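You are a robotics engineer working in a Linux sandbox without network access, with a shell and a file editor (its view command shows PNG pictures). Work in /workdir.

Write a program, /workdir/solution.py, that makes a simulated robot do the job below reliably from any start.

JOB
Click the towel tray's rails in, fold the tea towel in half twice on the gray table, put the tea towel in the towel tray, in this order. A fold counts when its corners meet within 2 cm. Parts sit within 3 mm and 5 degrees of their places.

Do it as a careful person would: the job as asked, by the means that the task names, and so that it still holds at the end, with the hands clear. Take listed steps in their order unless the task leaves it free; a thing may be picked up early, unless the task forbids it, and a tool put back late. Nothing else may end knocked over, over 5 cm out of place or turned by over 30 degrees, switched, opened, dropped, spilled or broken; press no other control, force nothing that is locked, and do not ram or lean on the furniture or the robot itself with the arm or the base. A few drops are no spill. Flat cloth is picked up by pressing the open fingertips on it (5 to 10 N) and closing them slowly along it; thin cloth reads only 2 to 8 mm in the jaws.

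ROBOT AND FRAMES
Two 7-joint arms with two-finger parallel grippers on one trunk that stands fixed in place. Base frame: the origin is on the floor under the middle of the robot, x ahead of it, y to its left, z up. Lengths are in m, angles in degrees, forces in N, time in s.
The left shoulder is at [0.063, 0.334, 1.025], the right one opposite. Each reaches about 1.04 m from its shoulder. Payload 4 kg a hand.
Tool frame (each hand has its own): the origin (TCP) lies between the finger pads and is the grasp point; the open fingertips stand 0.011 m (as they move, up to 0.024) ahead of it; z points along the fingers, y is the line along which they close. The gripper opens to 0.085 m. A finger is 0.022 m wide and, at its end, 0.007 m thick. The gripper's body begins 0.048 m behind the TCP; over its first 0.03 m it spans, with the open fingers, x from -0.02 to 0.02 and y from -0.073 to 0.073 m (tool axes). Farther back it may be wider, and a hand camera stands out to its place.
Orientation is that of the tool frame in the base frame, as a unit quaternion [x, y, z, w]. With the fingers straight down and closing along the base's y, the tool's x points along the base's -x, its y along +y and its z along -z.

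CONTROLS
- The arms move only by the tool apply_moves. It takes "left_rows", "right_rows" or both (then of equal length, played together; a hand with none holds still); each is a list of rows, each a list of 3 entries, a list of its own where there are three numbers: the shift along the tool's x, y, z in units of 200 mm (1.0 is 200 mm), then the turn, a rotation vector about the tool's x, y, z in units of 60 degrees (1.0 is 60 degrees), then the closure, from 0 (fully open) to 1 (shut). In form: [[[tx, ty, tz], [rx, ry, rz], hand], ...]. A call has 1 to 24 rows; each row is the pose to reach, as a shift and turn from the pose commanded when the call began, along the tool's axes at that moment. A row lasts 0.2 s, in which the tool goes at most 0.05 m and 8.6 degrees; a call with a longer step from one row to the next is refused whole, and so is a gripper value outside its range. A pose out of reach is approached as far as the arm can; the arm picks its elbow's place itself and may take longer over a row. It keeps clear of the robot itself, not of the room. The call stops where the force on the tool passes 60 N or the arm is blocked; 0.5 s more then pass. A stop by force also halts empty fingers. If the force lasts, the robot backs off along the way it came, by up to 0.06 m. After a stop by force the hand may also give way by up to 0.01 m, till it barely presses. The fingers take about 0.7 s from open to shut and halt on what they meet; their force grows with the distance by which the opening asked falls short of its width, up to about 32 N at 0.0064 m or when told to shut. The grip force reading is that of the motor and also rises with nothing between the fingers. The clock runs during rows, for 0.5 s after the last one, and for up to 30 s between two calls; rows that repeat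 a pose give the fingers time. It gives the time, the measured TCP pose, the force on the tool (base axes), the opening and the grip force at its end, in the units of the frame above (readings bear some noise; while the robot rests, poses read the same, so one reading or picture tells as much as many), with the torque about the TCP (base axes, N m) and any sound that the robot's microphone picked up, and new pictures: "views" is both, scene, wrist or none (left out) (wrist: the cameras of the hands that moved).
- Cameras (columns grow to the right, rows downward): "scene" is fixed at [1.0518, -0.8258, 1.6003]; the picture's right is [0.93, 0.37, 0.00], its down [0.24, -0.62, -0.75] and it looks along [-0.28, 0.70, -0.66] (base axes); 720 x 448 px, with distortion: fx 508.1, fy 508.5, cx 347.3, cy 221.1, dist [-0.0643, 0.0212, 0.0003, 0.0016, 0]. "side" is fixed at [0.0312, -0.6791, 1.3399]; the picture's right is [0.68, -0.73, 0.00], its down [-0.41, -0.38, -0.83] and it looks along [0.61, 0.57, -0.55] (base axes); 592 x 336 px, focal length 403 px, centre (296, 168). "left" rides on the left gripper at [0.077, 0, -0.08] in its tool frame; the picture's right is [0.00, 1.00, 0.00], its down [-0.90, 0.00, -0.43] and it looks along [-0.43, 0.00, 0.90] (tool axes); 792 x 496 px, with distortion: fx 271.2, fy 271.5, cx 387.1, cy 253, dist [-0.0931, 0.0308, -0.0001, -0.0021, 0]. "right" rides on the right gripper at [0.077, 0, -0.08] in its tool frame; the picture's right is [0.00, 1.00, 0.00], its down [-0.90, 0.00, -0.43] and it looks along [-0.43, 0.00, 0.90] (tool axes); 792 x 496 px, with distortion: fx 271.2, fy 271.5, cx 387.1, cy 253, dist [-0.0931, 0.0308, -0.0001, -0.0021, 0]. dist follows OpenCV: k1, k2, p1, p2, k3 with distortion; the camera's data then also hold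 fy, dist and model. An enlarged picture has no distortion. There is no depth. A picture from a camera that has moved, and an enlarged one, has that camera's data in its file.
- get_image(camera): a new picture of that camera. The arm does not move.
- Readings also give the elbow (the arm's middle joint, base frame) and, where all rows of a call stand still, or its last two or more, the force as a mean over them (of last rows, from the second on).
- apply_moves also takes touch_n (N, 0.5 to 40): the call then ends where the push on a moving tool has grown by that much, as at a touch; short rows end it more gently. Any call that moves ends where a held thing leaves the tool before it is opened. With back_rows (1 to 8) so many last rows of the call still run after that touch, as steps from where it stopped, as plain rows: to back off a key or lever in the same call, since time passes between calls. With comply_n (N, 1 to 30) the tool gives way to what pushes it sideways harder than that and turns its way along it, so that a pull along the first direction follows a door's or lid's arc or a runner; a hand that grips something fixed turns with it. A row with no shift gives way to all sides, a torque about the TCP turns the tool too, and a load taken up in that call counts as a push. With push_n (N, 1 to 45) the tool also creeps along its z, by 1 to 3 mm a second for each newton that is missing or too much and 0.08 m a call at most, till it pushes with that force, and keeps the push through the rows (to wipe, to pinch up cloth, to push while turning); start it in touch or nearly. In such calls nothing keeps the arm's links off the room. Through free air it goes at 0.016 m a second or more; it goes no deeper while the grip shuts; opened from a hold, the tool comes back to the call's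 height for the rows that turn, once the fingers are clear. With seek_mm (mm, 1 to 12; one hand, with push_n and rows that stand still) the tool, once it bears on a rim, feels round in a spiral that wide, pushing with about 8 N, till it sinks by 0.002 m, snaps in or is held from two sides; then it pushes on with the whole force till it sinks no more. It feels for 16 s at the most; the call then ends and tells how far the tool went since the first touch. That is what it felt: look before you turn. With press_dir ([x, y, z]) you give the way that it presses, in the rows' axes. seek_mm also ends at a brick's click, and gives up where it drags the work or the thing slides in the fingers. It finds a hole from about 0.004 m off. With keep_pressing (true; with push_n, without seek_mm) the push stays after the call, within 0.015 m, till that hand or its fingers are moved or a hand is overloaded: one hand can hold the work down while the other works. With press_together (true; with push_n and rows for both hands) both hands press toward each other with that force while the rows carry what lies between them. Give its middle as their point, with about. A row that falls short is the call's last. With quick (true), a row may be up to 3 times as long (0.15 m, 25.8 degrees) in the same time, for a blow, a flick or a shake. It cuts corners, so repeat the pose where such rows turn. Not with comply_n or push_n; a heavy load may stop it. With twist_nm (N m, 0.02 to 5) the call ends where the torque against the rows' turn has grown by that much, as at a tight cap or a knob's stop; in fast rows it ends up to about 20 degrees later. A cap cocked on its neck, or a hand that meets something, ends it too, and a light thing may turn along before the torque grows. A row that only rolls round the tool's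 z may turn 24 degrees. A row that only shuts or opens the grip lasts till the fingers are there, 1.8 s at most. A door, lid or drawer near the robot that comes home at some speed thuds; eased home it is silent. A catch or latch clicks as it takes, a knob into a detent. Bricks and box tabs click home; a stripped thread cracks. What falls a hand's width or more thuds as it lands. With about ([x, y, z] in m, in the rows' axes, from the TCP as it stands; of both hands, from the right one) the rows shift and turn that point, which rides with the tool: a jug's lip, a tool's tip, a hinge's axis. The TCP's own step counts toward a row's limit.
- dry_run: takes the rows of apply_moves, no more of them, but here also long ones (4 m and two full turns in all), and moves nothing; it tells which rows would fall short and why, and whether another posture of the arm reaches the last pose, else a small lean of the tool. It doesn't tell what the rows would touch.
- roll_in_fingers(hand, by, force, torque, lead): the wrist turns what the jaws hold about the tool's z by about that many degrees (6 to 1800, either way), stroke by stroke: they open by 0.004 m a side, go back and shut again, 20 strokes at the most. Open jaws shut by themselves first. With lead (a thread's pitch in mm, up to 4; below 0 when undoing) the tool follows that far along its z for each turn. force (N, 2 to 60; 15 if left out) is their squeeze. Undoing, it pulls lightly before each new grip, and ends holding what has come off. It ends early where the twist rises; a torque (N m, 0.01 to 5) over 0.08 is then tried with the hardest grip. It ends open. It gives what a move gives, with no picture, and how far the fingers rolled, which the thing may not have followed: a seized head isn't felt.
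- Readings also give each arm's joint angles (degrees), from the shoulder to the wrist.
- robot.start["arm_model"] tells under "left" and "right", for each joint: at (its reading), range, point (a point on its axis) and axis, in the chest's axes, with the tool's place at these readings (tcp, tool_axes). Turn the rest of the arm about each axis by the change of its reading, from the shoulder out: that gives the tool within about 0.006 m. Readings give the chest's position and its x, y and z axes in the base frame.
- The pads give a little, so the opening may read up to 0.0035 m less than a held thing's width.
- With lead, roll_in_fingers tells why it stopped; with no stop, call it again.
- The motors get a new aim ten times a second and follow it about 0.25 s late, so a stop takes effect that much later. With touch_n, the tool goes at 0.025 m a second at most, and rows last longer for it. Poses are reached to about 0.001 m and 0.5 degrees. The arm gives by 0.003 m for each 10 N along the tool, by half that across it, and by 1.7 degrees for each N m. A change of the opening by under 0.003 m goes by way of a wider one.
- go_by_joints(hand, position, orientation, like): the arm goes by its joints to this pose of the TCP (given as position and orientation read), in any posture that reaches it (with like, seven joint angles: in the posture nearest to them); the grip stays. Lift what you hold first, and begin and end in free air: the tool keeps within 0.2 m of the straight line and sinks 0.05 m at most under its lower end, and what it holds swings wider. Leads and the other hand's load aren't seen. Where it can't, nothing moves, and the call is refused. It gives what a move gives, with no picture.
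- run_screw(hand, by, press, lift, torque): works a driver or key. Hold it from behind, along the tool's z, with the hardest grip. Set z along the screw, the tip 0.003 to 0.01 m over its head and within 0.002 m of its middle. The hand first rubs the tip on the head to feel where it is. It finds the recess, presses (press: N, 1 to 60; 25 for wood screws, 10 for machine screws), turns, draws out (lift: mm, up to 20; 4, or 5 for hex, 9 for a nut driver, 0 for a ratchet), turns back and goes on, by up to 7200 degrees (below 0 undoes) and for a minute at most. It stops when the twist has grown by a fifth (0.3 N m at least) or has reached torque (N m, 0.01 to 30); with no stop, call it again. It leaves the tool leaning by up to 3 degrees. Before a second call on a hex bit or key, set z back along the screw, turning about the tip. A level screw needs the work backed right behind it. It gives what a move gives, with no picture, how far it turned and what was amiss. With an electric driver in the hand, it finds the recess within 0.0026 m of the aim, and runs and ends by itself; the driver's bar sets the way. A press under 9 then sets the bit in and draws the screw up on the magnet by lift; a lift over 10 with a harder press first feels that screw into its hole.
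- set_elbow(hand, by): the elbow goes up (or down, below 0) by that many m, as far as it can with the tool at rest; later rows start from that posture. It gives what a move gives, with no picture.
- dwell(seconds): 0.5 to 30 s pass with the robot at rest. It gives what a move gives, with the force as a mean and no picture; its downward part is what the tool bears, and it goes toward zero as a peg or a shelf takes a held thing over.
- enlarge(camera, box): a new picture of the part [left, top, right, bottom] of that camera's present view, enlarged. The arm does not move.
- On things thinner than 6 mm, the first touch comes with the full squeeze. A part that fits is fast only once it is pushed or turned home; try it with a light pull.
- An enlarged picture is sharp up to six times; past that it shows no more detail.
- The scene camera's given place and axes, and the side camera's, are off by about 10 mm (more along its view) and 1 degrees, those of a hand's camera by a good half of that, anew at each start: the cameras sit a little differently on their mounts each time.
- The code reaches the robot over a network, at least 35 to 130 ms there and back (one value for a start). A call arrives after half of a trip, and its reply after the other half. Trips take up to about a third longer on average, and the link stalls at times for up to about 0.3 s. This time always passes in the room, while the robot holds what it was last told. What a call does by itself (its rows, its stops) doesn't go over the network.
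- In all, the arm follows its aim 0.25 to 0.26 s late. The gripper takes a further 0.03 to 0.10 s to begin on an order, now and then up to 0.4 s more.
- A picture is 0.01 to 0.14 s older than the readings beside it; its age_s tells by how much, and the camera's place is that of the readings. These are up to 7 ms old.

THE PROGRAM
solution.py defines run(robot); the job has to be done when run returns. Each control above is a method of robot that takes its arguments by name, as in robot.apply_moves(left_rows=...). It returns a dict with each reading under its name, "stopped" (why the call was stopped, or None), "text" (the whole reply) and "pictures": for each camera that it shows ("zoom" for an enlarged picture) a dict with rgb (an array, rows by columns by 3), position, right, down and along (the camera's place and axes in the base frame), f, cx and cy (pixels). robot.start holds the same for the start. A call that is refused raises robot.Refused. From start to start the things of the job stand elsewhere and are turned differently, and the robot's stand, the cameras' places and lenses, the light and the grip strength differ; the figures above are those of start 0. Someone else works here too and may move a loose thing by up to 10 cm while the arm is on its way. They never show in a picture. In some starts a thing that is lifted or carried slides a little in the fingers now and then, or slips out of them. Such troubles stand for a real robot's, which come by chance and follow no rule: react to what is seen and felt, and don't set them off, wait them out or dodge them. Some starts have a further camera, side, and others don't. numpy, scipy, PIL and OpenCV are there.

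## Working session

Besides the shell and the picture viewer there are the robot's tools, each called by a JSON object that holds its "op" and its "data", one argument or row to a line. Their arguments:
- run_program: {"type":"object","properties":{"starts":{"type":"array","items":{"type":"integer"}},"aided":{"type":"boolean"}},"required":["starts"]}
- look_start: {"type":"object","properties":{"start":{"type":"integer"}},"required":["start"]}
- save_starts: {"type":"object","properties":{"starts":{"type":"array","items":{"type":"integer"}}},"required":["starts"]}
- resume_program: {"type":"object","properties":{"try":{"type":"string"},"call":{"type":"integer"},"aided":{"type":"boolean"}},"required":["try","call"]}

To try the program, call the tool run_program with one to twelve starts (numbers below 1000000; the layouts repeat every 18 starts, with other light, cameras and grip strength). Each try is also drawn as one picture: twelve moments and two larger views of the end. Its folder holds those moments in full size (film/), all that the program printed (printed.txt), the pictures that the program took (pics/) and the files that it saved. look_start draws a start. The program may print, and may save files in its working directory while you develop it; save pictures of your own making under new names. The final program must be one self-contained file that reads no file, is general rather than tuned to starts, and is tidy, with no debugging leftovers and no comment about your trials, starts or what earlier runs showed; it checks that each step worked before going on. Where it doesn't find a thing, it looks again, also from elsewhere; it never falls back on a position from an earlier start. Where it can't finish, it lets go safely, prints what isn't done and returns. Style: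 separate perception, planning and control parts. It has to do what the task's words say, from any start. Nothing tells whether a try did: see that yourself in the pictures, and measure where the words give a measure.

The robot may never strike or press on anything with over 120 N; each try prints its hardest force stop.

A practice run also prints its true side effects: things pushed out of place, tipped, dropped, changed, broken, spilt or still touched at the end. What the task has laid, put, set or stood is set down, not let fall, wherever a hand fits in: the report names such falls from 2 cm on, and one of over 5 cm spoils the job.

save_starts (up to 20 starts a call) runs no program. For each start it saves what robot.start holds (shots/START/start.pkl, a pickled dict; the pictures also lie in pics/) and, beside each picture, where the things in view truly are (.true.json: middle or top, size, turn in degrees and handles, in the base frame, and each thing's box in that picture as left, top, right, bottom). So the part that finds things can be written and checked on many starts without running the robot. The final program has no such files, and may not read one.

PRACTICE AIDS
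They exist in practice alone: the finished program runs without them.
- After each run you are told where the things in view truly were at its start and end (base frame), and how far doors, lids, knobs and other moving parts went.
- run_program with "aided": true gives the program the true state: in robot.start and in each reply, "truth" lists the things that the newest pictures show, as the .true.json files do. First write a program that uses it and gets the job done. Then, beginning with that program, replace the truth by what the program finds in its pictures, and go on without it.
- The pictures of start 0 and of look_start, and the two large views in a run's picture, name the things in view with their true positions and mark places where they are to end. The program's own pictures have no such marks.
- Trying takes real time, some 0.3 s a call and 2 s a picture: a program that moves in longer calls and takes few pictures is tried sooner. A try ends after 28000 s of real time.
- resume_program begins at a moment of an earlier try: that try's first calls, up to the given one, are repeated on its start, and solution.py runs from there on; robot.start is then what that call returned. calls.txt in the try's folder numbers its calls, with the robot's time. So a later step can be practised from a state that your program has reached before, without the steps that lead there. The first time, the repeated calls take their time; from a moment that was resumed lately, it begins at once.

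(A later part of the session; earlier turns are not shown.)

```bash
cd /workdir && cat src/74_towel.py
```

```text
class TowelHandling:
    """Looks at the towel, takes hold of it, slides it and lays it down."""

    LAYER_GAP = 0.0012
    SHELF_OPENING, SLIT = 0.05, 0.008

    def __init__(self, bench):
        self.bench, self.arms = bench, bench.arms

    def look(self, xy, height, hand="left", yaw=0.0, level=0.002):
        """The towel as seen from above. The camera follows it if it is not at this place."""
        bench = self.bench
        for shift in (0.2, -0.4, 0.0):
            bench.travel({hand: overhead_pose(hand, xy, height, yaw), other_hand(hand): parking_pose(other_hand(hand))},
                         opening=FULL_OPENING, rest=3)
            sheet = find_towel(self.arms.look(hand), level)
            if sheet is not None and (norm(sheet.middle - xy) < 0.3 * height or not shift):
                return sheet
            xy = xy + [0, shift] if sheet is None else sheet.middle
        raise Trouble("the towel was not found")

    def far_end(self):
        """Where the strip ends beyond the raised hands. Each camera sees the corner on the other side.

        The x is that of the open side, on the left, since the folded side stands up a little.
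        """
        from_left, from_right = (find_towel(self.arms.look(hand, masked=False), beyond=self.arms.aim[hand].position[0] + 0.09)
                                 for hand in HANDS)
        if from_left is None or from_right is None:
            raise Trouble("the towel's far end was not found")
        return ((from_left.corners[3, 0] + from_right.corners[3, 0]) / 2,
                (from_left.corners[2, 1] + from_right.corners[3, 1]) / 2)

    def check_hold(self, hands, layers=1):
        if min(self.arms.gap(hand) for hand in hands) < 0.5 * layers * self.LAYER_GAP:
            raise Trouble("the fingers have no hold of the towel")

    def propped(self, hand):
        """Whether a fold stands crosswise in the jaws and keeps them from shutting."""
        return self.arms.gap(hand) > 4.1 * self.LAYER_GAP

    def pinch(self, left, right, flat_sheet=None):
        """Gather a pleat that runs through two places, one for each hand. Gives the hanger."""
        arms, line = self.arms, unit(left - right)
        camera_side = -line if norm(left - right) > 0.3 else line
        self.bench.come_down({"left": (left, hand_axes(angle_of(camera_side))),
                              "right": (right, hand_axes(angle_of(-camera_side)))}, PLEAT, 0.006)
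        if flat_sheet and not all(flat_sheet.matches(arms.look(hand)) for hand in HANDS):
            raise Trouble("the towel has moved")
        widths = [*[PLEAT] * 4, *np.linspace(PLEAT, 0, 9), 0]
        arms.press_along({hand: [(arms.aim[hand].backed(tip_length(width) - tip_length(PLEAT)), width) for width in widths]
                          for hand in HANDS}, 6)
        self.check_hold(HANDS, 2)
        ease = 0.0015 * np.append(line, 0)
        return Hanger({"left": arms.pose("left").moved(-ease), "right": arms.pose("right").moved(ease)},
                      above((left + right) / 2, 0.002), angle_of(line))

    def stroke(self, strokes):
        plan = share_strokes(strokes, self.bench.table)
        if plan:
            self.bench.drag(plan, 0.012)

    def lift(self, hanger, stations, step=0.022):
        self.arms.move(hanger.through(stations), step=step, rest=3)
        self.check_hold(hanger.poses)

    def lay(self, hanger, stations):
        self.arms.move(hanger.through(stations), step=0.015)
        self.arms.grip(hanger.poses, 0.028, rows=4)

    def lift_off(self, hands):
        self.arms.withdraw({hand: self.arms.aim[hand].moved([0.015, 0, 0.06]) for hand in hands})

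    def bear_on(self, places, opening):
        self.bench.come_down(places, opening, 0.007)
        self.shove({hand: [self.arms.aim[hand]] * 4 for hand in places})

    def shove(self, paths):
        self.arms.press_along({hand: [(pose, self.arms.opening[hand]) for pose in path] for hand, path in paths.items()}, 7)

    def slide(self, places, opening, *legs):
        """Press the fingertips on the towel at their places, and move it through legs of (pivot, shift, turn)."""
        self.bear_on(places, opening)
        for leg in legs:
            self.shove({hand: sliding(self.arms.aim[hand], *leg) for hand in places})
        self.arms.rise(places)

    def pat(self, xy):
        self.slide({"left": (xy, hand_axes(0, 10))}, 0.0)

    def slide_packet(self, middle, shift, turn):
        self.slide({"left": (middle, hand_axes(-turn / 2))}, 0.08, (middle, shift, turn))

    def _shelve(self, hanger, stations):
        """Paths that lead the lower fingertips of the opened hands through these stations."""
        return {hand: [on_lower_pad(pose, self.SHELF_OPENING) for pose in path]
                for hand, path in hanger.through(stations).items()}

    def _bite(self, poses, opening=0.0):
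        """Lower the upper fingers toward the lower ones, which stay where they are."""
        self.arms.play({hand: [(on_lower_pad(pose, width), width) for width in np.linspace(self.SHELF_OPENING, opening, 8)]
                        for hand, pose in poses.items()})

    def _bite_taut(self, pose):
        """Bite the packet's fold. The jaws first draw along it nearly shut, since slack in one half would skew it."""
        self._bite({"right": pose}, self.SLIT)
        drawn = [pose.moved(-back * np.append(heading(PACKET_TURN), 0)) for back in (0.003, 0.006, 0.009, 0.009)]
        self.arms.play({"right": [(on_lower_pad(step, self.SLIT), self.SLIT) for step in drawn]
                        + [(on_lower_pad(drawn[-1], self.SLIT / 2), 0.0)] * 5})

    def take_corners(self, sheet):
        """Take the corners of the strip's overhanging end. Gives the hanger and its station."""
        arms = self.arms
        hanger, stations = jaws_at_corners(sheet.between(0, 1)[1], self.bench.table)
        self.bench.park(*HANDS)
        for hand in HANDS:
            arms.assume(hand, sideways_pose(hand), arms.SIDEWAYS)
        arms.move({hand: [pose] for hand, pose in hanger.at(*stations[0]).items()}, opening=self.SHELF_OPENING)
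        arms.move(self._shelve(hanger, stations), step=0.015, rest=2)
        self._bite(hanger.at(*stations[-1]))
        self.check_hold(HANDS, 3)
        return hanger, stations[-1]

    def take_at_edge(self, sheet):
        """Slide the packet's fold off the table into the right hand's waiting jaws. Gives the hanger and its station."""
        arms, bench = self.arms, self.bench
        fold = sheet.between(0, 1)
        hanger, stations = jaws_at_edge(fold[1], bench.table)
        bench.park(*HANDS)
        bench.travel(hanger.at(*stations[0]), opening=self.SHELF_OPENING)
        arms.place("right", *self._shelve(hanger, stations)["right"])
        self.bear_on({"left": (fold + [0.13, 0], hand_axes(-PACKET_TURN / 2))}, 0.08)
        self.shove({"left": edging(arms.aim["left"], fold, stations[-1][0] - 0.046)})
        self._bite_taut(hanger.at(*stations[-1])["right"])
        if self.propped("right"):
            self.shove({"left": sliding(arms.aim["left"], fold, 0.009 * heading(PACKET_TURN), 0)})
        arms.rise(["left"])
        bench.park("left")
        self.check_hold(["right"], 4)
        return hanger, stations[-1]

    def let_go(self):
        """Lay what the hands still hold on the table, and take them away."""
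        arms, table = self.arms, self.bench.table
        holding = [hand for hand in HANDS if arms.opening[hand] == 0 and arms.gap(hand) > self.LAYER_GAP / 2
                   and arms.aim[hand].position[2] > TABLE_Z + 0.04]
        with suppress(Trouble):
            if holding:
                ahead = max(0, table.front + 0.12 - min(arms.aim[hand].position[0] for hand in holding))
                arms.try_move({hand: [arms.aim[hand].moved([ahead, 0, 0])] for hand in holding}, step=0.02, touch_n=8)
                arms.try_move({hand: [arms.aim[hand].raised(TABLE_Z + 0.04 - arms.aim[hand].position[2])]
                               for hand in holding}, step=0.02, touch_n=5)
        self.bench.clear_hands()


class TowelFolding:
    """Spreads the towel, folds it to a strip and then to a packet, and lays that in the tray.

    For the first fold the towel is lifted along its middle line, so that its halves hang together.
    A pinch from above gets only the top layer, so after that the towel is taken where it overhangs the table.
    """

    ATTEMPTS = 6
    FLATNESS = (0.008, 0.009, 0.011, 0.013)

    def __init__(self, bench):
        self.bench, self.arms, self.hands = bench, bench.arms, TowelHandling(bench)
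        self.step = self._fold_lengthwise

    def run(self):
        for _ in range(self.ATTEMPTS):
            try:
                while self.step:
                    self.step()
                break
            except Trouble as trouble:
                print(f"Towel: {trouble}; looking again.")
                self.hands.let_go()
        else:
            raise Trouble("the towel is not in the tray" if self.step == self._put_in_tray else "it is not folded twice")
        self._check_tray()

    def _ahead(self, distance):
        """The place in the towel's lane that lies this far from the table's front edge."""
        return np.array([self.bench.table.front + distance, towel_lane(self.bench.tray)])

    def _strip_place(self):
        table = self.bench.table
        return np.array([table.front - OVERHANG + TOWEL[0] / 2, strip_lane(self.bench.tray, table)])

    def _go_back(self, step, reason):
        self.step = step
        return Trouble(reason)

    def _turn_back(self):
        """Undo the quarter turn, so that the open side of the first fold faces the robot again."""
        sheet = self.hands.look(self._ahead(0.21), 0.43)
        leg = (sheet.middle, self._ahead(0.16) - sheet.middle, 90 - sheet.yaw)
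        if min(sheet.span(0, 3), sheet.span(1, 2)) > 0.85 * TOWEL[0]:
            self.hands.slide(strip_holds(sheet.middle, sheet.yaw), 0.0, leg)
        else:
            self.hands.slide_packet(*leg)
        self.step = self._unfold

    def _unfold(self):
        self.step = self._fold_lengthwise
        self._shake_out(self.hands.look(self._ahead(0.21), 0.43))

    def _shake_out(self, sheet):
        """Hang the towel from its near corners, so that what is turned over drops open.

        A doubled towel is pinched farther in, to get the top layer alone. Only an open one is let go over
        the table's edge, which opens the held corners too.
        """
        hands, doubled = self.hands, sheet.area < 0.7 * TOWEL.prod()
        hanger = hands.pinch(*(sheet.inside(corner + [0.055 if doubled else 0.03, 0], 0.035 if doubled else 0.024)
                               for corner in sheet.corners[:2]))
        laying = way_back(*self._ahead(0), over_edge=not doubled)
        hands.lift(hanger, way_up(hanger, laying[0]))
        hands.lay(hanger, laying)
        self.arms.rise(HANDS)

    def _swing_end_off_table(self, sheet, end):
        """Slide the towel round till one end hangs off the table and drops open, and back by more, since it lags."""
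        sheet, goal = sheet.facing(-90 * end), self._ahead(0.092) + [0, 0.02]
        far, middle, near = (sheet.between(2, 3) - back * heading(sheet.yaw) for back in (0.04, TOWEL[0] / 2, 0.308))
        self.hands.slide(turning_holds(far, near), 0.0, (middle, goal - middle, -sheet.yaw), (goal, [0.045, 0], -100 * end))

    def _drop_open(self, sheet, end):
        if end:
            self._swing_end_off_table(sheet, end)
        else:
            self._shake_out(sheet)

    def _spread(self):
        """Pull the corners apart. If that does not make the towel flat, let it drop open and pull again."""
        place, tried, sheet = self._ahead(0.035 + TOWEL[1] / 2), [], None
        for tolerance in self.FLATNESS:
            if sheet:
                tried.append(tucked_end(sheet, tried))
                self._drop_open(sheet, tried[-1])
            spreading = Spreading(rectangle(place, TOWEL), tolerance, FAR_EDGE if tried else None)
            while not spreading.done(sheet := self.hands.look(place + [0.01, 0], 0.43)):
                if spreading.stuck(sheet):
                    break
                self.hands.stroke(spreading.next_strokes(sheet))
            else:
                return sheet
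        raise Trouble("the towel would not lie flat")

    def _fold_lengthwise(self):
        hands, sheet = self.hands, self._spread()
        left, right = sheet.between(0, 3), sheet.between(1, 2)
        inset = 0.014 * unit(left - right)
        hanger = hands.pinch(left - inset, right + inset, sheet)
        laying = way_ahead_over_edge(*self._ahead(0))
        hands.lift(hanger, way_up(hanger, laying[0]))
        hands.lay(hanger, laying)
        self.step = self._turn_strip
        hands.lift_off(HANDS)

    def _slide_end_over_edge(self, sheet):
        """Slide the strip so that it points straight ahead and overhangs the table. Tells whether it had to.

        An end that droops or rides up on something falsifies the strip's length, and its place by half of that.
        The turn is made nearer to the robot, where the far end can't catch on what stands at the back.
        """
        near, far, spine = sheet.side(0, 1), sheet.side(2, 3), sheet.midline(0.65)
        yaw = angle_of(spine - sheet.midline(0.12))
        middle = spine + heading(yaw) * (heading(yaw) @ ((near + far) / 2 - spine))
        shift, doubt = self._strip_place() - middle, abs(TOWEL[0] - norm(far - near)) / 2
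        amiss = abs(yaw) > 2.5 or abs(shift[0]) > 0.005 + doubt or abs(shift[1]) > 0.02
        if amiss:
            run_up = np.array([0.045, 0])
            self.hands.slide(strip_holds(middle, yaw), 0.0, (middle, shift - run_up, -yaw), (middle, run_up, 0))
        return amiss

    def _turn_strip(self):
        """Check the first fold, draw the strip straight by its ends if need be, and give it a quarter turn."""
        place = self._ahead(0.128)
        for _ in range(3):
            sheet = self.hands.look(place + [0.02, 0], 0.33)
            if lies_flat(sheet, STRIP, 0.018) and norm(sheet.middle - place) < 0.04:
                self.step = self._fold_across
                self._slide_end_over_edge(sheet.facing(90))
                return
            self.hands.stroke([(end + 0.03 * unit(sheet.middle - end), place + [0, side * (TOWEL[0] / 2 - 0.026)])
                               for end, side in ((sheet.between(0, 3), 1), (sheet.between(1, 2), -1))])
        raise self._go_back(self._unfold, "the corners of the first fold do not meet")

    def _strip_at_edge(self):
        for _ in range(4):
            sheet = self.hands.look(self._strip_place() - [0.027, 0], 0.36, yaw=-90)
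            if not lies_flat(sheet, STRIP[::-1] - [0.01, 0.01], 0.07):
                break
            if not self._slide_end_over_edge(sheet):
                return sheet
        raise self._go_back(self._turn_back, "the strip does not lie straight")

    def _fold_across(self):
        hands, sheet = self.hands, self._strip_at_edge()
        hanger, station = hands.take_corners(sheet)
        lifting = way_up_from_edge(station)
        hands.lift(hanger, lifting, step=0.015)
        laying = way_onto_end(*hands.far_end())
        hands.lay(hanger, lifting[-1:] + laying[:-1])
        self.step = self._put_in_tray
        self.arms.try_move(hanger.through(laying[-2:]), step=0.012)
        self.bench.park(*HANDS)

    def _as_packet(self, xy, tolerance, **how):
        """The towel, if it looks folded twice. Its outline is too large or askew unless its corners meet."""
        sheets = (self.hands.look(xy + [0, shift], 0.33, **how) for shift in (0, 0.03, -0.03))
        return next((sheet for sheet in sheets if lies_flat(sheet, PACKET, tolerance)), None)

    def _packet_at_edge(self):
        """Check the second fold, and slide the packet till that fold lies along the table's front edge."""
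        goal = np.array([self.bench.table.front + 0.005 + PACKET[1] / 2, 0.08])
        for _ in range(4):
            sheet = self._as_packet(goal + [0.06, -0.02], 0.02)
            if sheet is None:
                raise self._go_back(self._turn_back, "the corners of the second fold do not meet")
            if abs(sheet.yaw) < 4 and abs(sheet.middle[0] - goal[0]) < 0.012 and abs(sheet.middle[1] - goal[1]) < 0.03:
                return sheet
            self.hands.slide_packet(sheet.middle, goal - sheet.middle, -sheet.yaw)
        raise Trouble("the towel would not slide to the table's edge")

    def _put_in_tray(self):
        bench, hands = self.bench, self.hands
        sheet = self._packet_at_edge()
        hands.pat(sheet.inside(sheet.corners[3], 0.012))
        hanger, station = hands.take_at_edge(sheet)
        lifting = way_off_edge(station, bench.tray.xy[1])
        hands.lift(hanger, lifting)
        bench.locate_tray_from_left()
        hands.lay(hanger, lifting[-1:] + way_into_tray(bench.tray, bench.table))
        self.step = None
        hands.lift_off(["right"])

    def _check_tray(self):
        tray = self.bench.tray
        sheet = self._as_packet(tray.xy + [0.02, 0], 0.013, hand="right", level=TRAY_FLOOR + 0.004)
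        if sheet is None:
            raise Trouble("its outline is uneven, so its corners may not meet")
        if tray.distance(sheet.outline).max() > -SLOT_INSET:
            raise Trouble("the towel hangs over a rail")
```

```bash
cd /workdir && cat src/24_towel.py && cat src/42_plan_towel.py && cat dev/reg2.py
```

```text
def closed(cells, radius):
    """The cells with all gaps narrower than twice the radius filled."""
    return ndimage.distance_transform_edt(ndimage.distance_transform_edt(~cells) < radius / MAP.cell) >= radius / MAP.cell


def green_cells(view, height):
    """The map cells that show the towel's green checks, and all that the view shows."""
    green, seen = view.sample(view.greenness, MAP.level(height))
    return ndimage.binary_opening((green > 0.55) & seen), seen


def towel_cells(view, height, checks, seen):
    """The map cells that the towel covers, its pale stripes included."""
    level = MAP.level(height)
    if not checks.any():
        return checks
    away = ndimage.distance_transform_edt(~checks) * MAP.cell
    plain = seen & ~ndimage.binary_dilation(view.sample(view.light_wood | view.dark_wood, level)[0] > 0.5, iterations=2)
    red, green, blue = cv2.split(view.sample(cv2.GaussianBlur(view.colour, (0, 0), 0.7), level)[0])
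    bare = (plain & (away > 1.3 * STRIPE) & (green > 0.5)).astype(float)

    def excess(values):
        return values - ndimage.gaussian_filter(values * bare, 4) / (ndimage.gaussian_filter(bare, 4) + 1e-6)

    paleness = excess((2 * green - red - blue) / (green + 0.1)) / 0.12 + np.clip(excess(green) - 0.1, 0, 1) / 0.2
    cells = closed(checks | ndimage.binary_opening(plain & (away < 1.25 * STRIPE) & (paleness > 0.55)), STRIPE)
    return ndimage.binary_fill_holes(largest_patch(cells))


def polygon_area(points):
    x, y = np.moveaxis(np.asarray(points), -1, 0)
    return (x * np.roll(y, -1, -1) - y * np.roll(x, -1, -1)).sum(axis=-1) / 2


class Sheet:
    """The towel as seen from above. Its corners run anticlockwise: near left, near right, far right, far left."""

    def __init__(self, cells, checks):
        self.cells, self.checks = cells, checks
        self.area = cells.sum() * MAP.cell ** 2
        self.middle = MAP.xy[cells].mean(axis=0)
        self.depth = ndimage.distance_transform_edt(cells) * MAP.cell
        contours, _ = cv2.findContours(cells.astype(np.uint8), cv2.RETR_EXTERNAL, cv2.CHAIN_APPROX_NONE)
        outline = MAP.corner + MAP.cell * max(contours, key=len)[:, 0, ::-1]
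        self.outline = outline if polygon_area(outline) > 0 else outline[::-1]
        self.corners = np.array([self._sharpened(index) for index in self._widest_four()])
        self.facing(0)

    def facing(self, yaw):
        """Count the corners as seen when looking this way."""
        ahead, left = heading(yaw), heading(yaw + 90)
        self.corners = max((np.roll(self.corners, turn, 0) for turn in range(4)),
                           key=lambda c: (c[0] - c[1] + c[3] - c[2]) @ left + (c[2] - c[1] + c[3] - c[0]) @ ahead)
        return self

    def _widest_four(self):
        """The four points of the outline that span the most area."""
        hull = np.sort(cv2.convexHull((self.outline * 1000).astype(np.float32), returnPoints=False).ravel())
        fours = np.array(list(itertools.combinations(hull[::1 + len(hull) // 50], 4)))
        return fours[np.argmax(polygon_area(self.outline[fours]))]

    def _sharpened(self, index):
        """Where the edges on either side of a blunt corner meet, if they are straight."""
        lines = []
        for side in (-1, 1):
            edge = self.outline.take(index + side * np.arange(6, 30), axis=0, mode="wrap")
            normal = np.linalg.svd(edge - edge.mean(axis=0))[2][1]
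            normal *= np.sign(normal @ (edge.mean(axis=0) - self.middle))
            lines.append([*normal, normal @ edge.mean(axis=0) + MAP.cell / 2])
        meeting = np.linalg.lstsq(np.array(lines)[:, :2], np.array(lines)[:, 2], rcond=None)[0]
        return meeting if norm(meeting - self.outline[index]) < 0.012 else self.outline[index]

    @property
    def yaw(self):
        return angle_of(self.corners[2:].sum(axis=0) - self.corners[:2].sum(axis=0))

    def between(self, first, second):
        return (self.corners[first] + self.corners[second]) / 2

    def span(self, first, second):
        return norm(self.corners[first] - self.corners[second])

    def side(self, first, second):
        """The middle of the outline between two corners, whatever the corners themselves do."""
        away = norm(self.outline - self.between(first, second))
        return np.median(self.outline[away < away.min() + 0.3 * self.span(first, second)], axis=0)

    def midline(self, share):
        """The middle of a cut across the sheet that has this share of it on its near side."""
        along = MAP.xy[self.cells] @ heading(self.yaw)
        return MAP.xy[self.cells][np.abs(along - np.quantile(along, share)) < 0.012].mean(axis=0)

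    def raggedness(self):
        """How far the outline strays from the straight sides between the corners."""
        sides = (self.corners * 1000).astype(np.float32)
        return max(abs(cv2.pointPolygonTest(sides, tuple(point * 1000), True)) for point in self.outline) / 1000

    def inside(self, point, depth):
        """The place nearest to a point that lies at least this far within the outline."""
        places = MAP.xy[self.depth >= min(depth, self.depth.max())]
        return places[np.argmin(norm(places - point))]

    def matches(self, view):
        """Whether a close view shows the checks where they were."""
        checks, seen = green_cells(view, 0.002)
        near = seen & (norm(MAP.xy - view.origin[:2]) < 0.12) & ndimage.maximum_filter(self.cells | checks, 9)
        return near.any() and np.mean((checks == self.checks)[near]) > 0.78


def find_towel(view, height=0.002, beyond=0.0):
    """The towel at this height over the table, or the part of it that lies beyond some x."""
    checks, seen = green_cells(view, height)
    cells = towel_cells(view, height, checks & (MAP.xy[..., 0] > beyond), seen)
    return Sheet(cells, checks) if cells.sum() * MAP.cell ** 2 > 0.008 else None


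def tip_length(opening):
    """How far the fingertips stand ahead of the TCP."""
    return TIP - 0.013 * (opening / FULL_OPENING) ** 2.3


def touching(xy, height, axes, opening=0.0):
    """The pose that has the lowest edge of the fingertips at this height over a place."""
    edge = -np.clip(8 * axes[2, 0], -1, 1) * FINGER_HALF_WIDTH
    return Pose(above(xy, height) - axes @ [edge, 0, tip_length(opening)], axes)


def on_lower_pad(shut, opening):
    """The pose of an opened hand whose lower fingertip is where it would be in this pose with the fingers shut."""
    return Pose(shut.point([0, np.sign(shut.axes[2, 1]) * opening / 2, TIP - tip_length(opening)]), shut.axes)


def overhead_pose(hand, xy, height, yaw=0.0):
    """A pose whose camera sees the table all round a place, with the fingers out of the way."""
    for shortfall in np.arange(0, 0.4, 0.01):
        pose = camera_over(xy - [shortfall, 0], height, turning([0, -np.degrees(shortfall / height), 0]) @ hand_axes(yaw, 4))
        if within_reach(hand, pose, 0.015):
            break
    return pose


def rectangle(middle, size):
    """Corners of a rectangle with its first side along y, in the order of a sheet's."""
    return middle + np.array([[-1, 1], [-1, -1], [1, -1], [1, 1]]) * size[::-1] / 2


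STRIP, PACKET = TOWEL * [1, 0.5], TOWEL[::-1] / 2
PLEAT, OVERHANG, PACKET_TURN = 0.045, 0.025, 15


def towel_lane(tray):
    """The y at which the towel is worked on: between the arms, and clear of the tray."""
    return max(0.02, tray.xy[1] + TRAY_HALF[1] + 0.055 + TOWEL[0] / 2)


def strip_lane(tray, table):
    """The y at which the strip is folded. The left elbow then needs room from the wall and what is fixed to it."""
    return np.clip(table.wall - 0.56, tray.xy[1] + 0.36, tray.xy[1] + 0.39)


FAR_EDGE = (3, 2)
EDGES = ((0, 1), FAR_EDGE, (1, 2), (0, 3))
DIAGONALS = ((0, 2), (1, 3))


def slack(sheet, goal):
    """By how much each edge and diagonal of the sheet is shorter than that of the goal."""
    return {pair: norm(goal[pair[0]] - goal[pair[1]]) - sheet.span(*pair) for pair in EDGES + DIAGONALS}


def lies_flat(sheet, size, tolerance):
    """Whether the sheet is a smooth rectangle of this size."""
    short = slack(sheet, rectangle(sheet.middle, size))
    return (max(abs(short[pair]) for pair in EDGES) < tolerance and sheet.raggedness() < tolerance + 0.003
            and abs(short[DIAGONALS[0]] - short[DIAGONALS[1]]) < 2.5 * tolerance)


class Spreading:
    """Chooses the pairs of strokes, each (start, end), that smooth the towel out onto a goal."""

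    def __init__(self, goal, tolerance, first_pair=None):
        self.goal, self.tolerance, self.first_pair = goal, tolerance, first_pair
        self.pulled, self.stretched = [], set()

    def done(self, sheet):
        return lies_flat(sheet, TOWEL, self.tolerance) and norm(sheet.corners - self.goal).max() < 0.03

    def stuck(self, sheet):
        """Whether more strokes are of no use. An edge that stays short when pulled has an end turned over."""
        short = slack(sheet, self.goal)
        shortest = max(EDGES, key=short.get)
        limit = self.tolerance if shortest in self.pulled[-1:] else 0.016
        return len(self.pulled) > 7 or (shortest in self.stretched and short[shortest] > limit)

    def next_strokes(self, sheet):
        """Pull the two corners that need it most. Pairs just pulled wait for the others."""
        short, off = slack(sheet, self.goal), norm(sheet.corners - self.goal)
        need = {pair: short[pair] * (1 if pair in EDGES else 0.4) + 0.15 * off[list(pair)].sum() + 0.003 for pair in short}
        for age, pair in enumerate(reversed(self.pulled[-3:])):
            need[pair] *= 0.25 * (age + 1)
        return self._pull(sheet, self.first_pair if self.first_pair and not self.pulled else max(need, key=need.get))

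    def _pull(self, sheet, pair):
        """Draw two corners apart, a little beyond their goals."""
        goal, strokes = self.goal, []
        self.pulled.append(pair)
        if sheet.area > 0.8 * TOWEL.prod():
            self.stretched.add(pair)
        for corner, other in (pair, pair[::-1]):
            start = sheet.inside(sheet.corners[corner], 0.016 if sheet.area > 0.4 * TOWEL.prod() else 0.012)
            inward = unit(unit(goal[corner - 1] - goal[corner]) + unit(goal[corner - 3] - goal[corner]))
            end = goal[corner] + inward * norm(start - sheet.corners[corner]) + 0.004 * unit(goal[corner] - goal[other])
            strokes.append((start, end))
        return strokes


def tucked_end(sheet, tried):
    """The end, left (1) or right (-1), that is less square and so more likely turned over. 0 if neither is to blame."""
    if min(sheet.span(0, 1), sheet.span(3, 2)) > TOWEL[0] - 0.008 or sheet.area < 0.7 * TOWEL.prod() \
            or np.count_nonzero(tried) == 2:
        return 0
    along = MAP.xy[sheet.cells] @ unit(sheet.between(0, 3) - sheet.between(1, 2))

    def fullness(end):
        return np.sum(end * along > np.max(end * along) - 0.05) * MAP.cell ** 2 / (0.05 * TOWEL[1])

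    return min((-1, 1), key=lambda end: fullness(end) + 0.05 * tried.count(end))


def stroke_attitudes(hand, stroke, table):
    """The attitudes, each as (cost, lean, axes), in which this hand can draw its fingertips along a stroke."""
    outward = angle_of(np.mean(stroke, axis=0) - SHOULDER[hand][:2])
    for turn, lean in itertools.product((0, -25, 25), range(4, 53, 6)):
        axes = hand_axes(outward + turn, lean)
        poses = [touching(xy, height, axes) for xy in stroke for height in (0, 0.08)]
        if all(usable(hand, pose, table, spare=0.008) for pose in poses):
            crowding = max(0, max(elbow_at(hand, pose, 30)[1] for pose in poses) + 0.06 - table.wall)
            yield lean + 0.2 * abs(turn) + 1000 * crowding, lean, axes


def share_strokes(strokes, table):
    """Give each hand one of two strokes, as (start, end, axes), so that the arms keep clear of each other."""
    plans = []
    for order in (strokes, strokes[::-1]):
        options = [list(stroke_attitudes(hand, stroke, table)) for hand, stroke in zip(HANDS, order)]
        for (left_cost, left_lean, left), (right_cost, right_lean, right) in itertools.product(*options):
            plans.append((left_cost + right_cost + 2 * max(0, abs(left_lean - right_lean) - 12),
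                          {"left": (*order[0], left), "right": (*order[1], right)}))
    for _, plan in sorted(plans, key=lambda entry: entry[0]):
        if all(clearance({hand: touching(start + share * (end - start), 0, axes)
                          for hand, (start, end, axes) in plan.items()}) > 0.03 for share in (0, 0.5, 1)):
            return plan
    return None


class Hanger:
    """Hands that hold the towel's top edge and move as one body."""

    def __init__(self, poses, middle, yaw):
        self.poses, self.middle, self.yaw = poses, middle, yaw

    def at(self, x, y, height, yaw, pitch):
        """The poses with the held edge here, and the fingers tipped forward by `pitch` or as far as reach demands."""
        for angle in np.arange(pitch, pitch + 60, 2):
            turn = turning(-angle * np.append(heading(yaw), 0)) @ turning((yaw - self.yaw) * UP)
            poses = {hand: Pose(above((x, y), height) + turn @ (pose.position - self.middle), turn @ pose.axes)
                     for hand, pose in self.poses.items()}
            if all(within_reach(hand, pose, 0.012) for hand, pose in poses.items()):
                break
        return poses

    def through(self, stations):
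        """Paths through stations (x, y, height, yaw, pitch), starting from the first."""
        stations = np.array(stations, float)
        steps = [self.at(*(start + share * (end - start))) for start, end in zip(stations, stations[1:])
                 for share in np.linspace(0, 1, 2 + int(norm((end - start)[:3]) / 0.06))[1:]]
        return {hand: [step[hand] for step in steps] for hand in self.poses}


def way_up(hanger, station):
    """Stations that lift the towel straight off the table and take it to a station."""
    x, y, z = hanger.middle
    return [(x, y, z - TABLE_Z, hanger.yaw, 0), (x, y, station[2] + 0.015, hanger.yaw, 0), station]


def way_back(edge, y, over_edge):
    """Stations that lay the hanging towel down toward the robot, if need be till its held edge is off the table.

    Its hem first trails over the table for a while, or it would end up turned under.
    """
    drop = TOWEL[1] - PLEAT
    ending = ((0.11, 0.17), (0.015, 0.03), (-0.012, 0.012)) if over_edge else ((0.14, 0.15), (0.06, 0.012))
    return [(edge + ahead, y, height, 90, 0) for ahead, height in (
        (drop + 0.095, drop + 0.025), (drop + 0.08, drop - 0.02), (drop - 0.06, drop - 0.035), *ending)]


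def way_ahead_over_edge(edge, y):
    """Stations that draw two hanging layers onto the table. Its edge wipes their corners flat."""
    drop = (TOWEL[1] - PLEAT) / 2 + 0.01
    return [(edge + ahead, y, height, 90, 0)
            for ahead, height in ((-0.055, drop + 0.015), (-0.055, drop - 0.06), (0.05, drop - 0.06), (drop + 0.05, 0.008))]


def sliding(pose, pivot, shift, turn):
    """Poses in small steps that turn a hand about a pivot while they shift it."""
    return [pose.swung(pivot, share * turn).moved(share * np.append(shift, 0))
            for share in np.linspace(0, 1, 2 + int(max(norm(shift) / 0.006, abs(turn) / 2.4)))]


def edging(pose, fold, goal_x):
    """Poses that work the packet's fold back to some x in a zigzag. Pushed straight, it would stick on a finger pad."""
    return [pose.swung(fold, share * PACKET_TURN).moved([share * (goal_x - fold[0]), 0.016 * sway, 0])
            for share, sway in zip(np.linspace(0, 1, 24), itertools.cycle((-1, 0, 1, 0)))]


def turning_holds(far, near):
    """How the fingertips bear on two places, so that the arms stay apart as they turn their line straight ahead."""
    yaw = angle_of(far - near)
    leader, side = ("left", 1) if yaw > -45 else ("right", -1)
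    return {leader: (far, hand_axes(yaw - 30 * side, 35)), other_hand(leader): (near, hand_axes(yaw - 15 * side, 22))}


def strip_holds(middle, yaw):
    return turning_holds(middle + 0.145 * heading(yaw), middle - 0.138 * heading(yaw))


def jaws_at_corners(y, table):
    """Both hands as shelves for the corners of the strip's overhanging end, and the stations that lead there.

    They pass in front of the end and come up from below, since it droops.
    """
    x = table.front - 0.015
    hanger = Hanger({hand: Pose(above((x, y + aside), 0), hand_axes(yaw, 60)).backed(TIP)
                     for hand, aside, yaw in (("left", 0.06, -90), ("right", -0.037, 90))}, above((x, y), 0), 90)
    return hanger, [(x + ahead, y, height, 90, 82) for ahead, height in (
        (-0.01, 0.14), (-0.025, 0.06), (-0.03, -0.035), (0, -0.035), (-0.012, -0.004), (0, -0.001))]


def way_up_from_edge(start):
    """Stations that raise the strip's end, and draw half of the strip up with it."""
    x, y = start[:2]
    return [start, *((x + ahead, y, height, 90, pitch) for ahead, height, pitch in (
        (-0.015, 0.04, 55), (-0.035, 0.1, 20), (-0.064, 0.17, 0), (-0.044, 0.235, 0), (0.036, 0.235, 0)))]


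def way_onto_end(x, y):
    """Stations that lay the held end of the strip on the other one. The last one brushes it flat."""
    return [(x + ahead, y, height, 90, 0) for ahead, height in ((-0.097, 0.08), (-0.018, 0.025), (0.028, 0.025))]


def jaws_at_edge(y, table):
    """The right hand as a shelf at the table's front edge, and the stations that lead there.

    It comes in aslant, since straight on its wrist would meet the trunk. The packet is turned a little to face it.
    """
    x, yaw = table.front - 0.014, 90 + PACKET_TURN
    hanger = Hanger({"right": Pose(above((x, y + 0.01), 0), hand_axes(90, 30)).backed(TIP)}, above((x, y), 0), 90)
    return hanger, [(x + ahead, y + 0.012, height, yaw, pitch) for ahead, height, pitch in (
        (0.03, 0.12, 25), (-0.02, 0.06, 60), (-0.01, 0.01, 91), (0.002, -0.003, 91))]


def way_off_edge(start, goal_y):
    """Stations that draw the folded towel off the table's edge and carry it along in front of the table."""
    x, y, _, yaw, _ = start
    return [start, (x - 0.015, y, 0.04, yaw, 65), (x - 0.03, y, 0.14, yaw, 25), (x - 0.035, y, 0.25, yaw, 0),
            (x - 0.035, goal_y, 0.25, 90, 0)]


def way_into_tray(tray, table):
    """Stations that draw the folded towel up over the table's edge and the near rail into the tray."""
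    edge = table.front - tray.xy[0]
    return [(*tray.at(along), height, 90 + tray.yaw, 0) for along, height in (
        (edge - 0.05, 0.25), (edge - 0.05, 0.11), (-0.13, 0.11), (-0.06, 0.07), (0.02, 0.03), (0.08, 0.024))]


import sys,re,pickle; sys.path.insert(0,'/workdir/dev')
from lib import *
rows=[]; ims=[]; names=[]
for r in sys.argv[1:]:
    L=open(f'runs/{r}/log.txt').read().split('\n')
    fi=[i for i,l in enumerate(L) if l.startswith('far ')]
    if not fi: continue
    j=fi[-1]; far=np.array(eval(L[j][4:]))*1000
    T=[(i,np.array(eval(re.search(r'towel (\[\[.*?\]\])',l).group(1)))*1000) for i,l in enumerate(L) if 'towel [[' in l]
    up=[t for i,t in T if i<j][-1]; aft=[t for i,t in T if i>j][0]
    ub=(up[0]+up[3])/2; bot=(aft[0]+aft[3])/2
    row=[ub[0]-far[0],bot[0]-far[0]]
    for q in (2,1):
        v=view(glob.glob(f'runs/{r}/p{int(L[j-q].split()[0]):03d}_*.pkl')[0]); v.clear[:]=True
        s=find_towel(v,beyond=v.p['tool'][0][0]+0.09)
        P=MAP.xy[s.checks&s.cells]; yl=P[:,1].max()
        g=lambda a,b: np.sort(P[(P[:,1]>yl-b)&(P[:,1]<=yl-a)][:,0])[-40:].mean()*1000
        row+=[s.corners[3,0]*1000-ub[0],g(0,0.075)-ub[0],g(0.075,0.17)-ub[0]]
        if q==1:
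            im=ortho(v,0.62,0.8,ub[1]/1000-0.2,ub[1]/1000+0.03).copy(); ims.append(im); names.append(f'{r[9:]} {ub[0]-far[0]:.0f} {bot[0]-ub[0]:.0f}')
    row+=[(row[3]+row[6])/2,(row[3]+row[6]+row[4]+row[7])/4]; row+=[row[-2]+ub[0]-bot[0],row[-1]+ub[0]-bot[0],(row[4]+row[7])/2+ub[0]-bot[0],bot[0]-760]
    rows.append(row); print(f'{r:14}',*[f'{x:5.0f}' for x in row])
print(' '*14,*[f'{n:>5}' for n in 'farE fin Lc Lgl Lgr Rc Rgl Rgr gl gall glF gallF grF absF'.split()])
A=np.array(rows); print('mean'.ljust(14),*[f'{x:5.1f}' for x in A.mean(0)]); print('sd'.ljust(14),*[f'{x:5.1f}' for x in A.std(0)])
mo.mont(ims[-12:],4,400,'/workdir/v/m.png',names[-12:])
```

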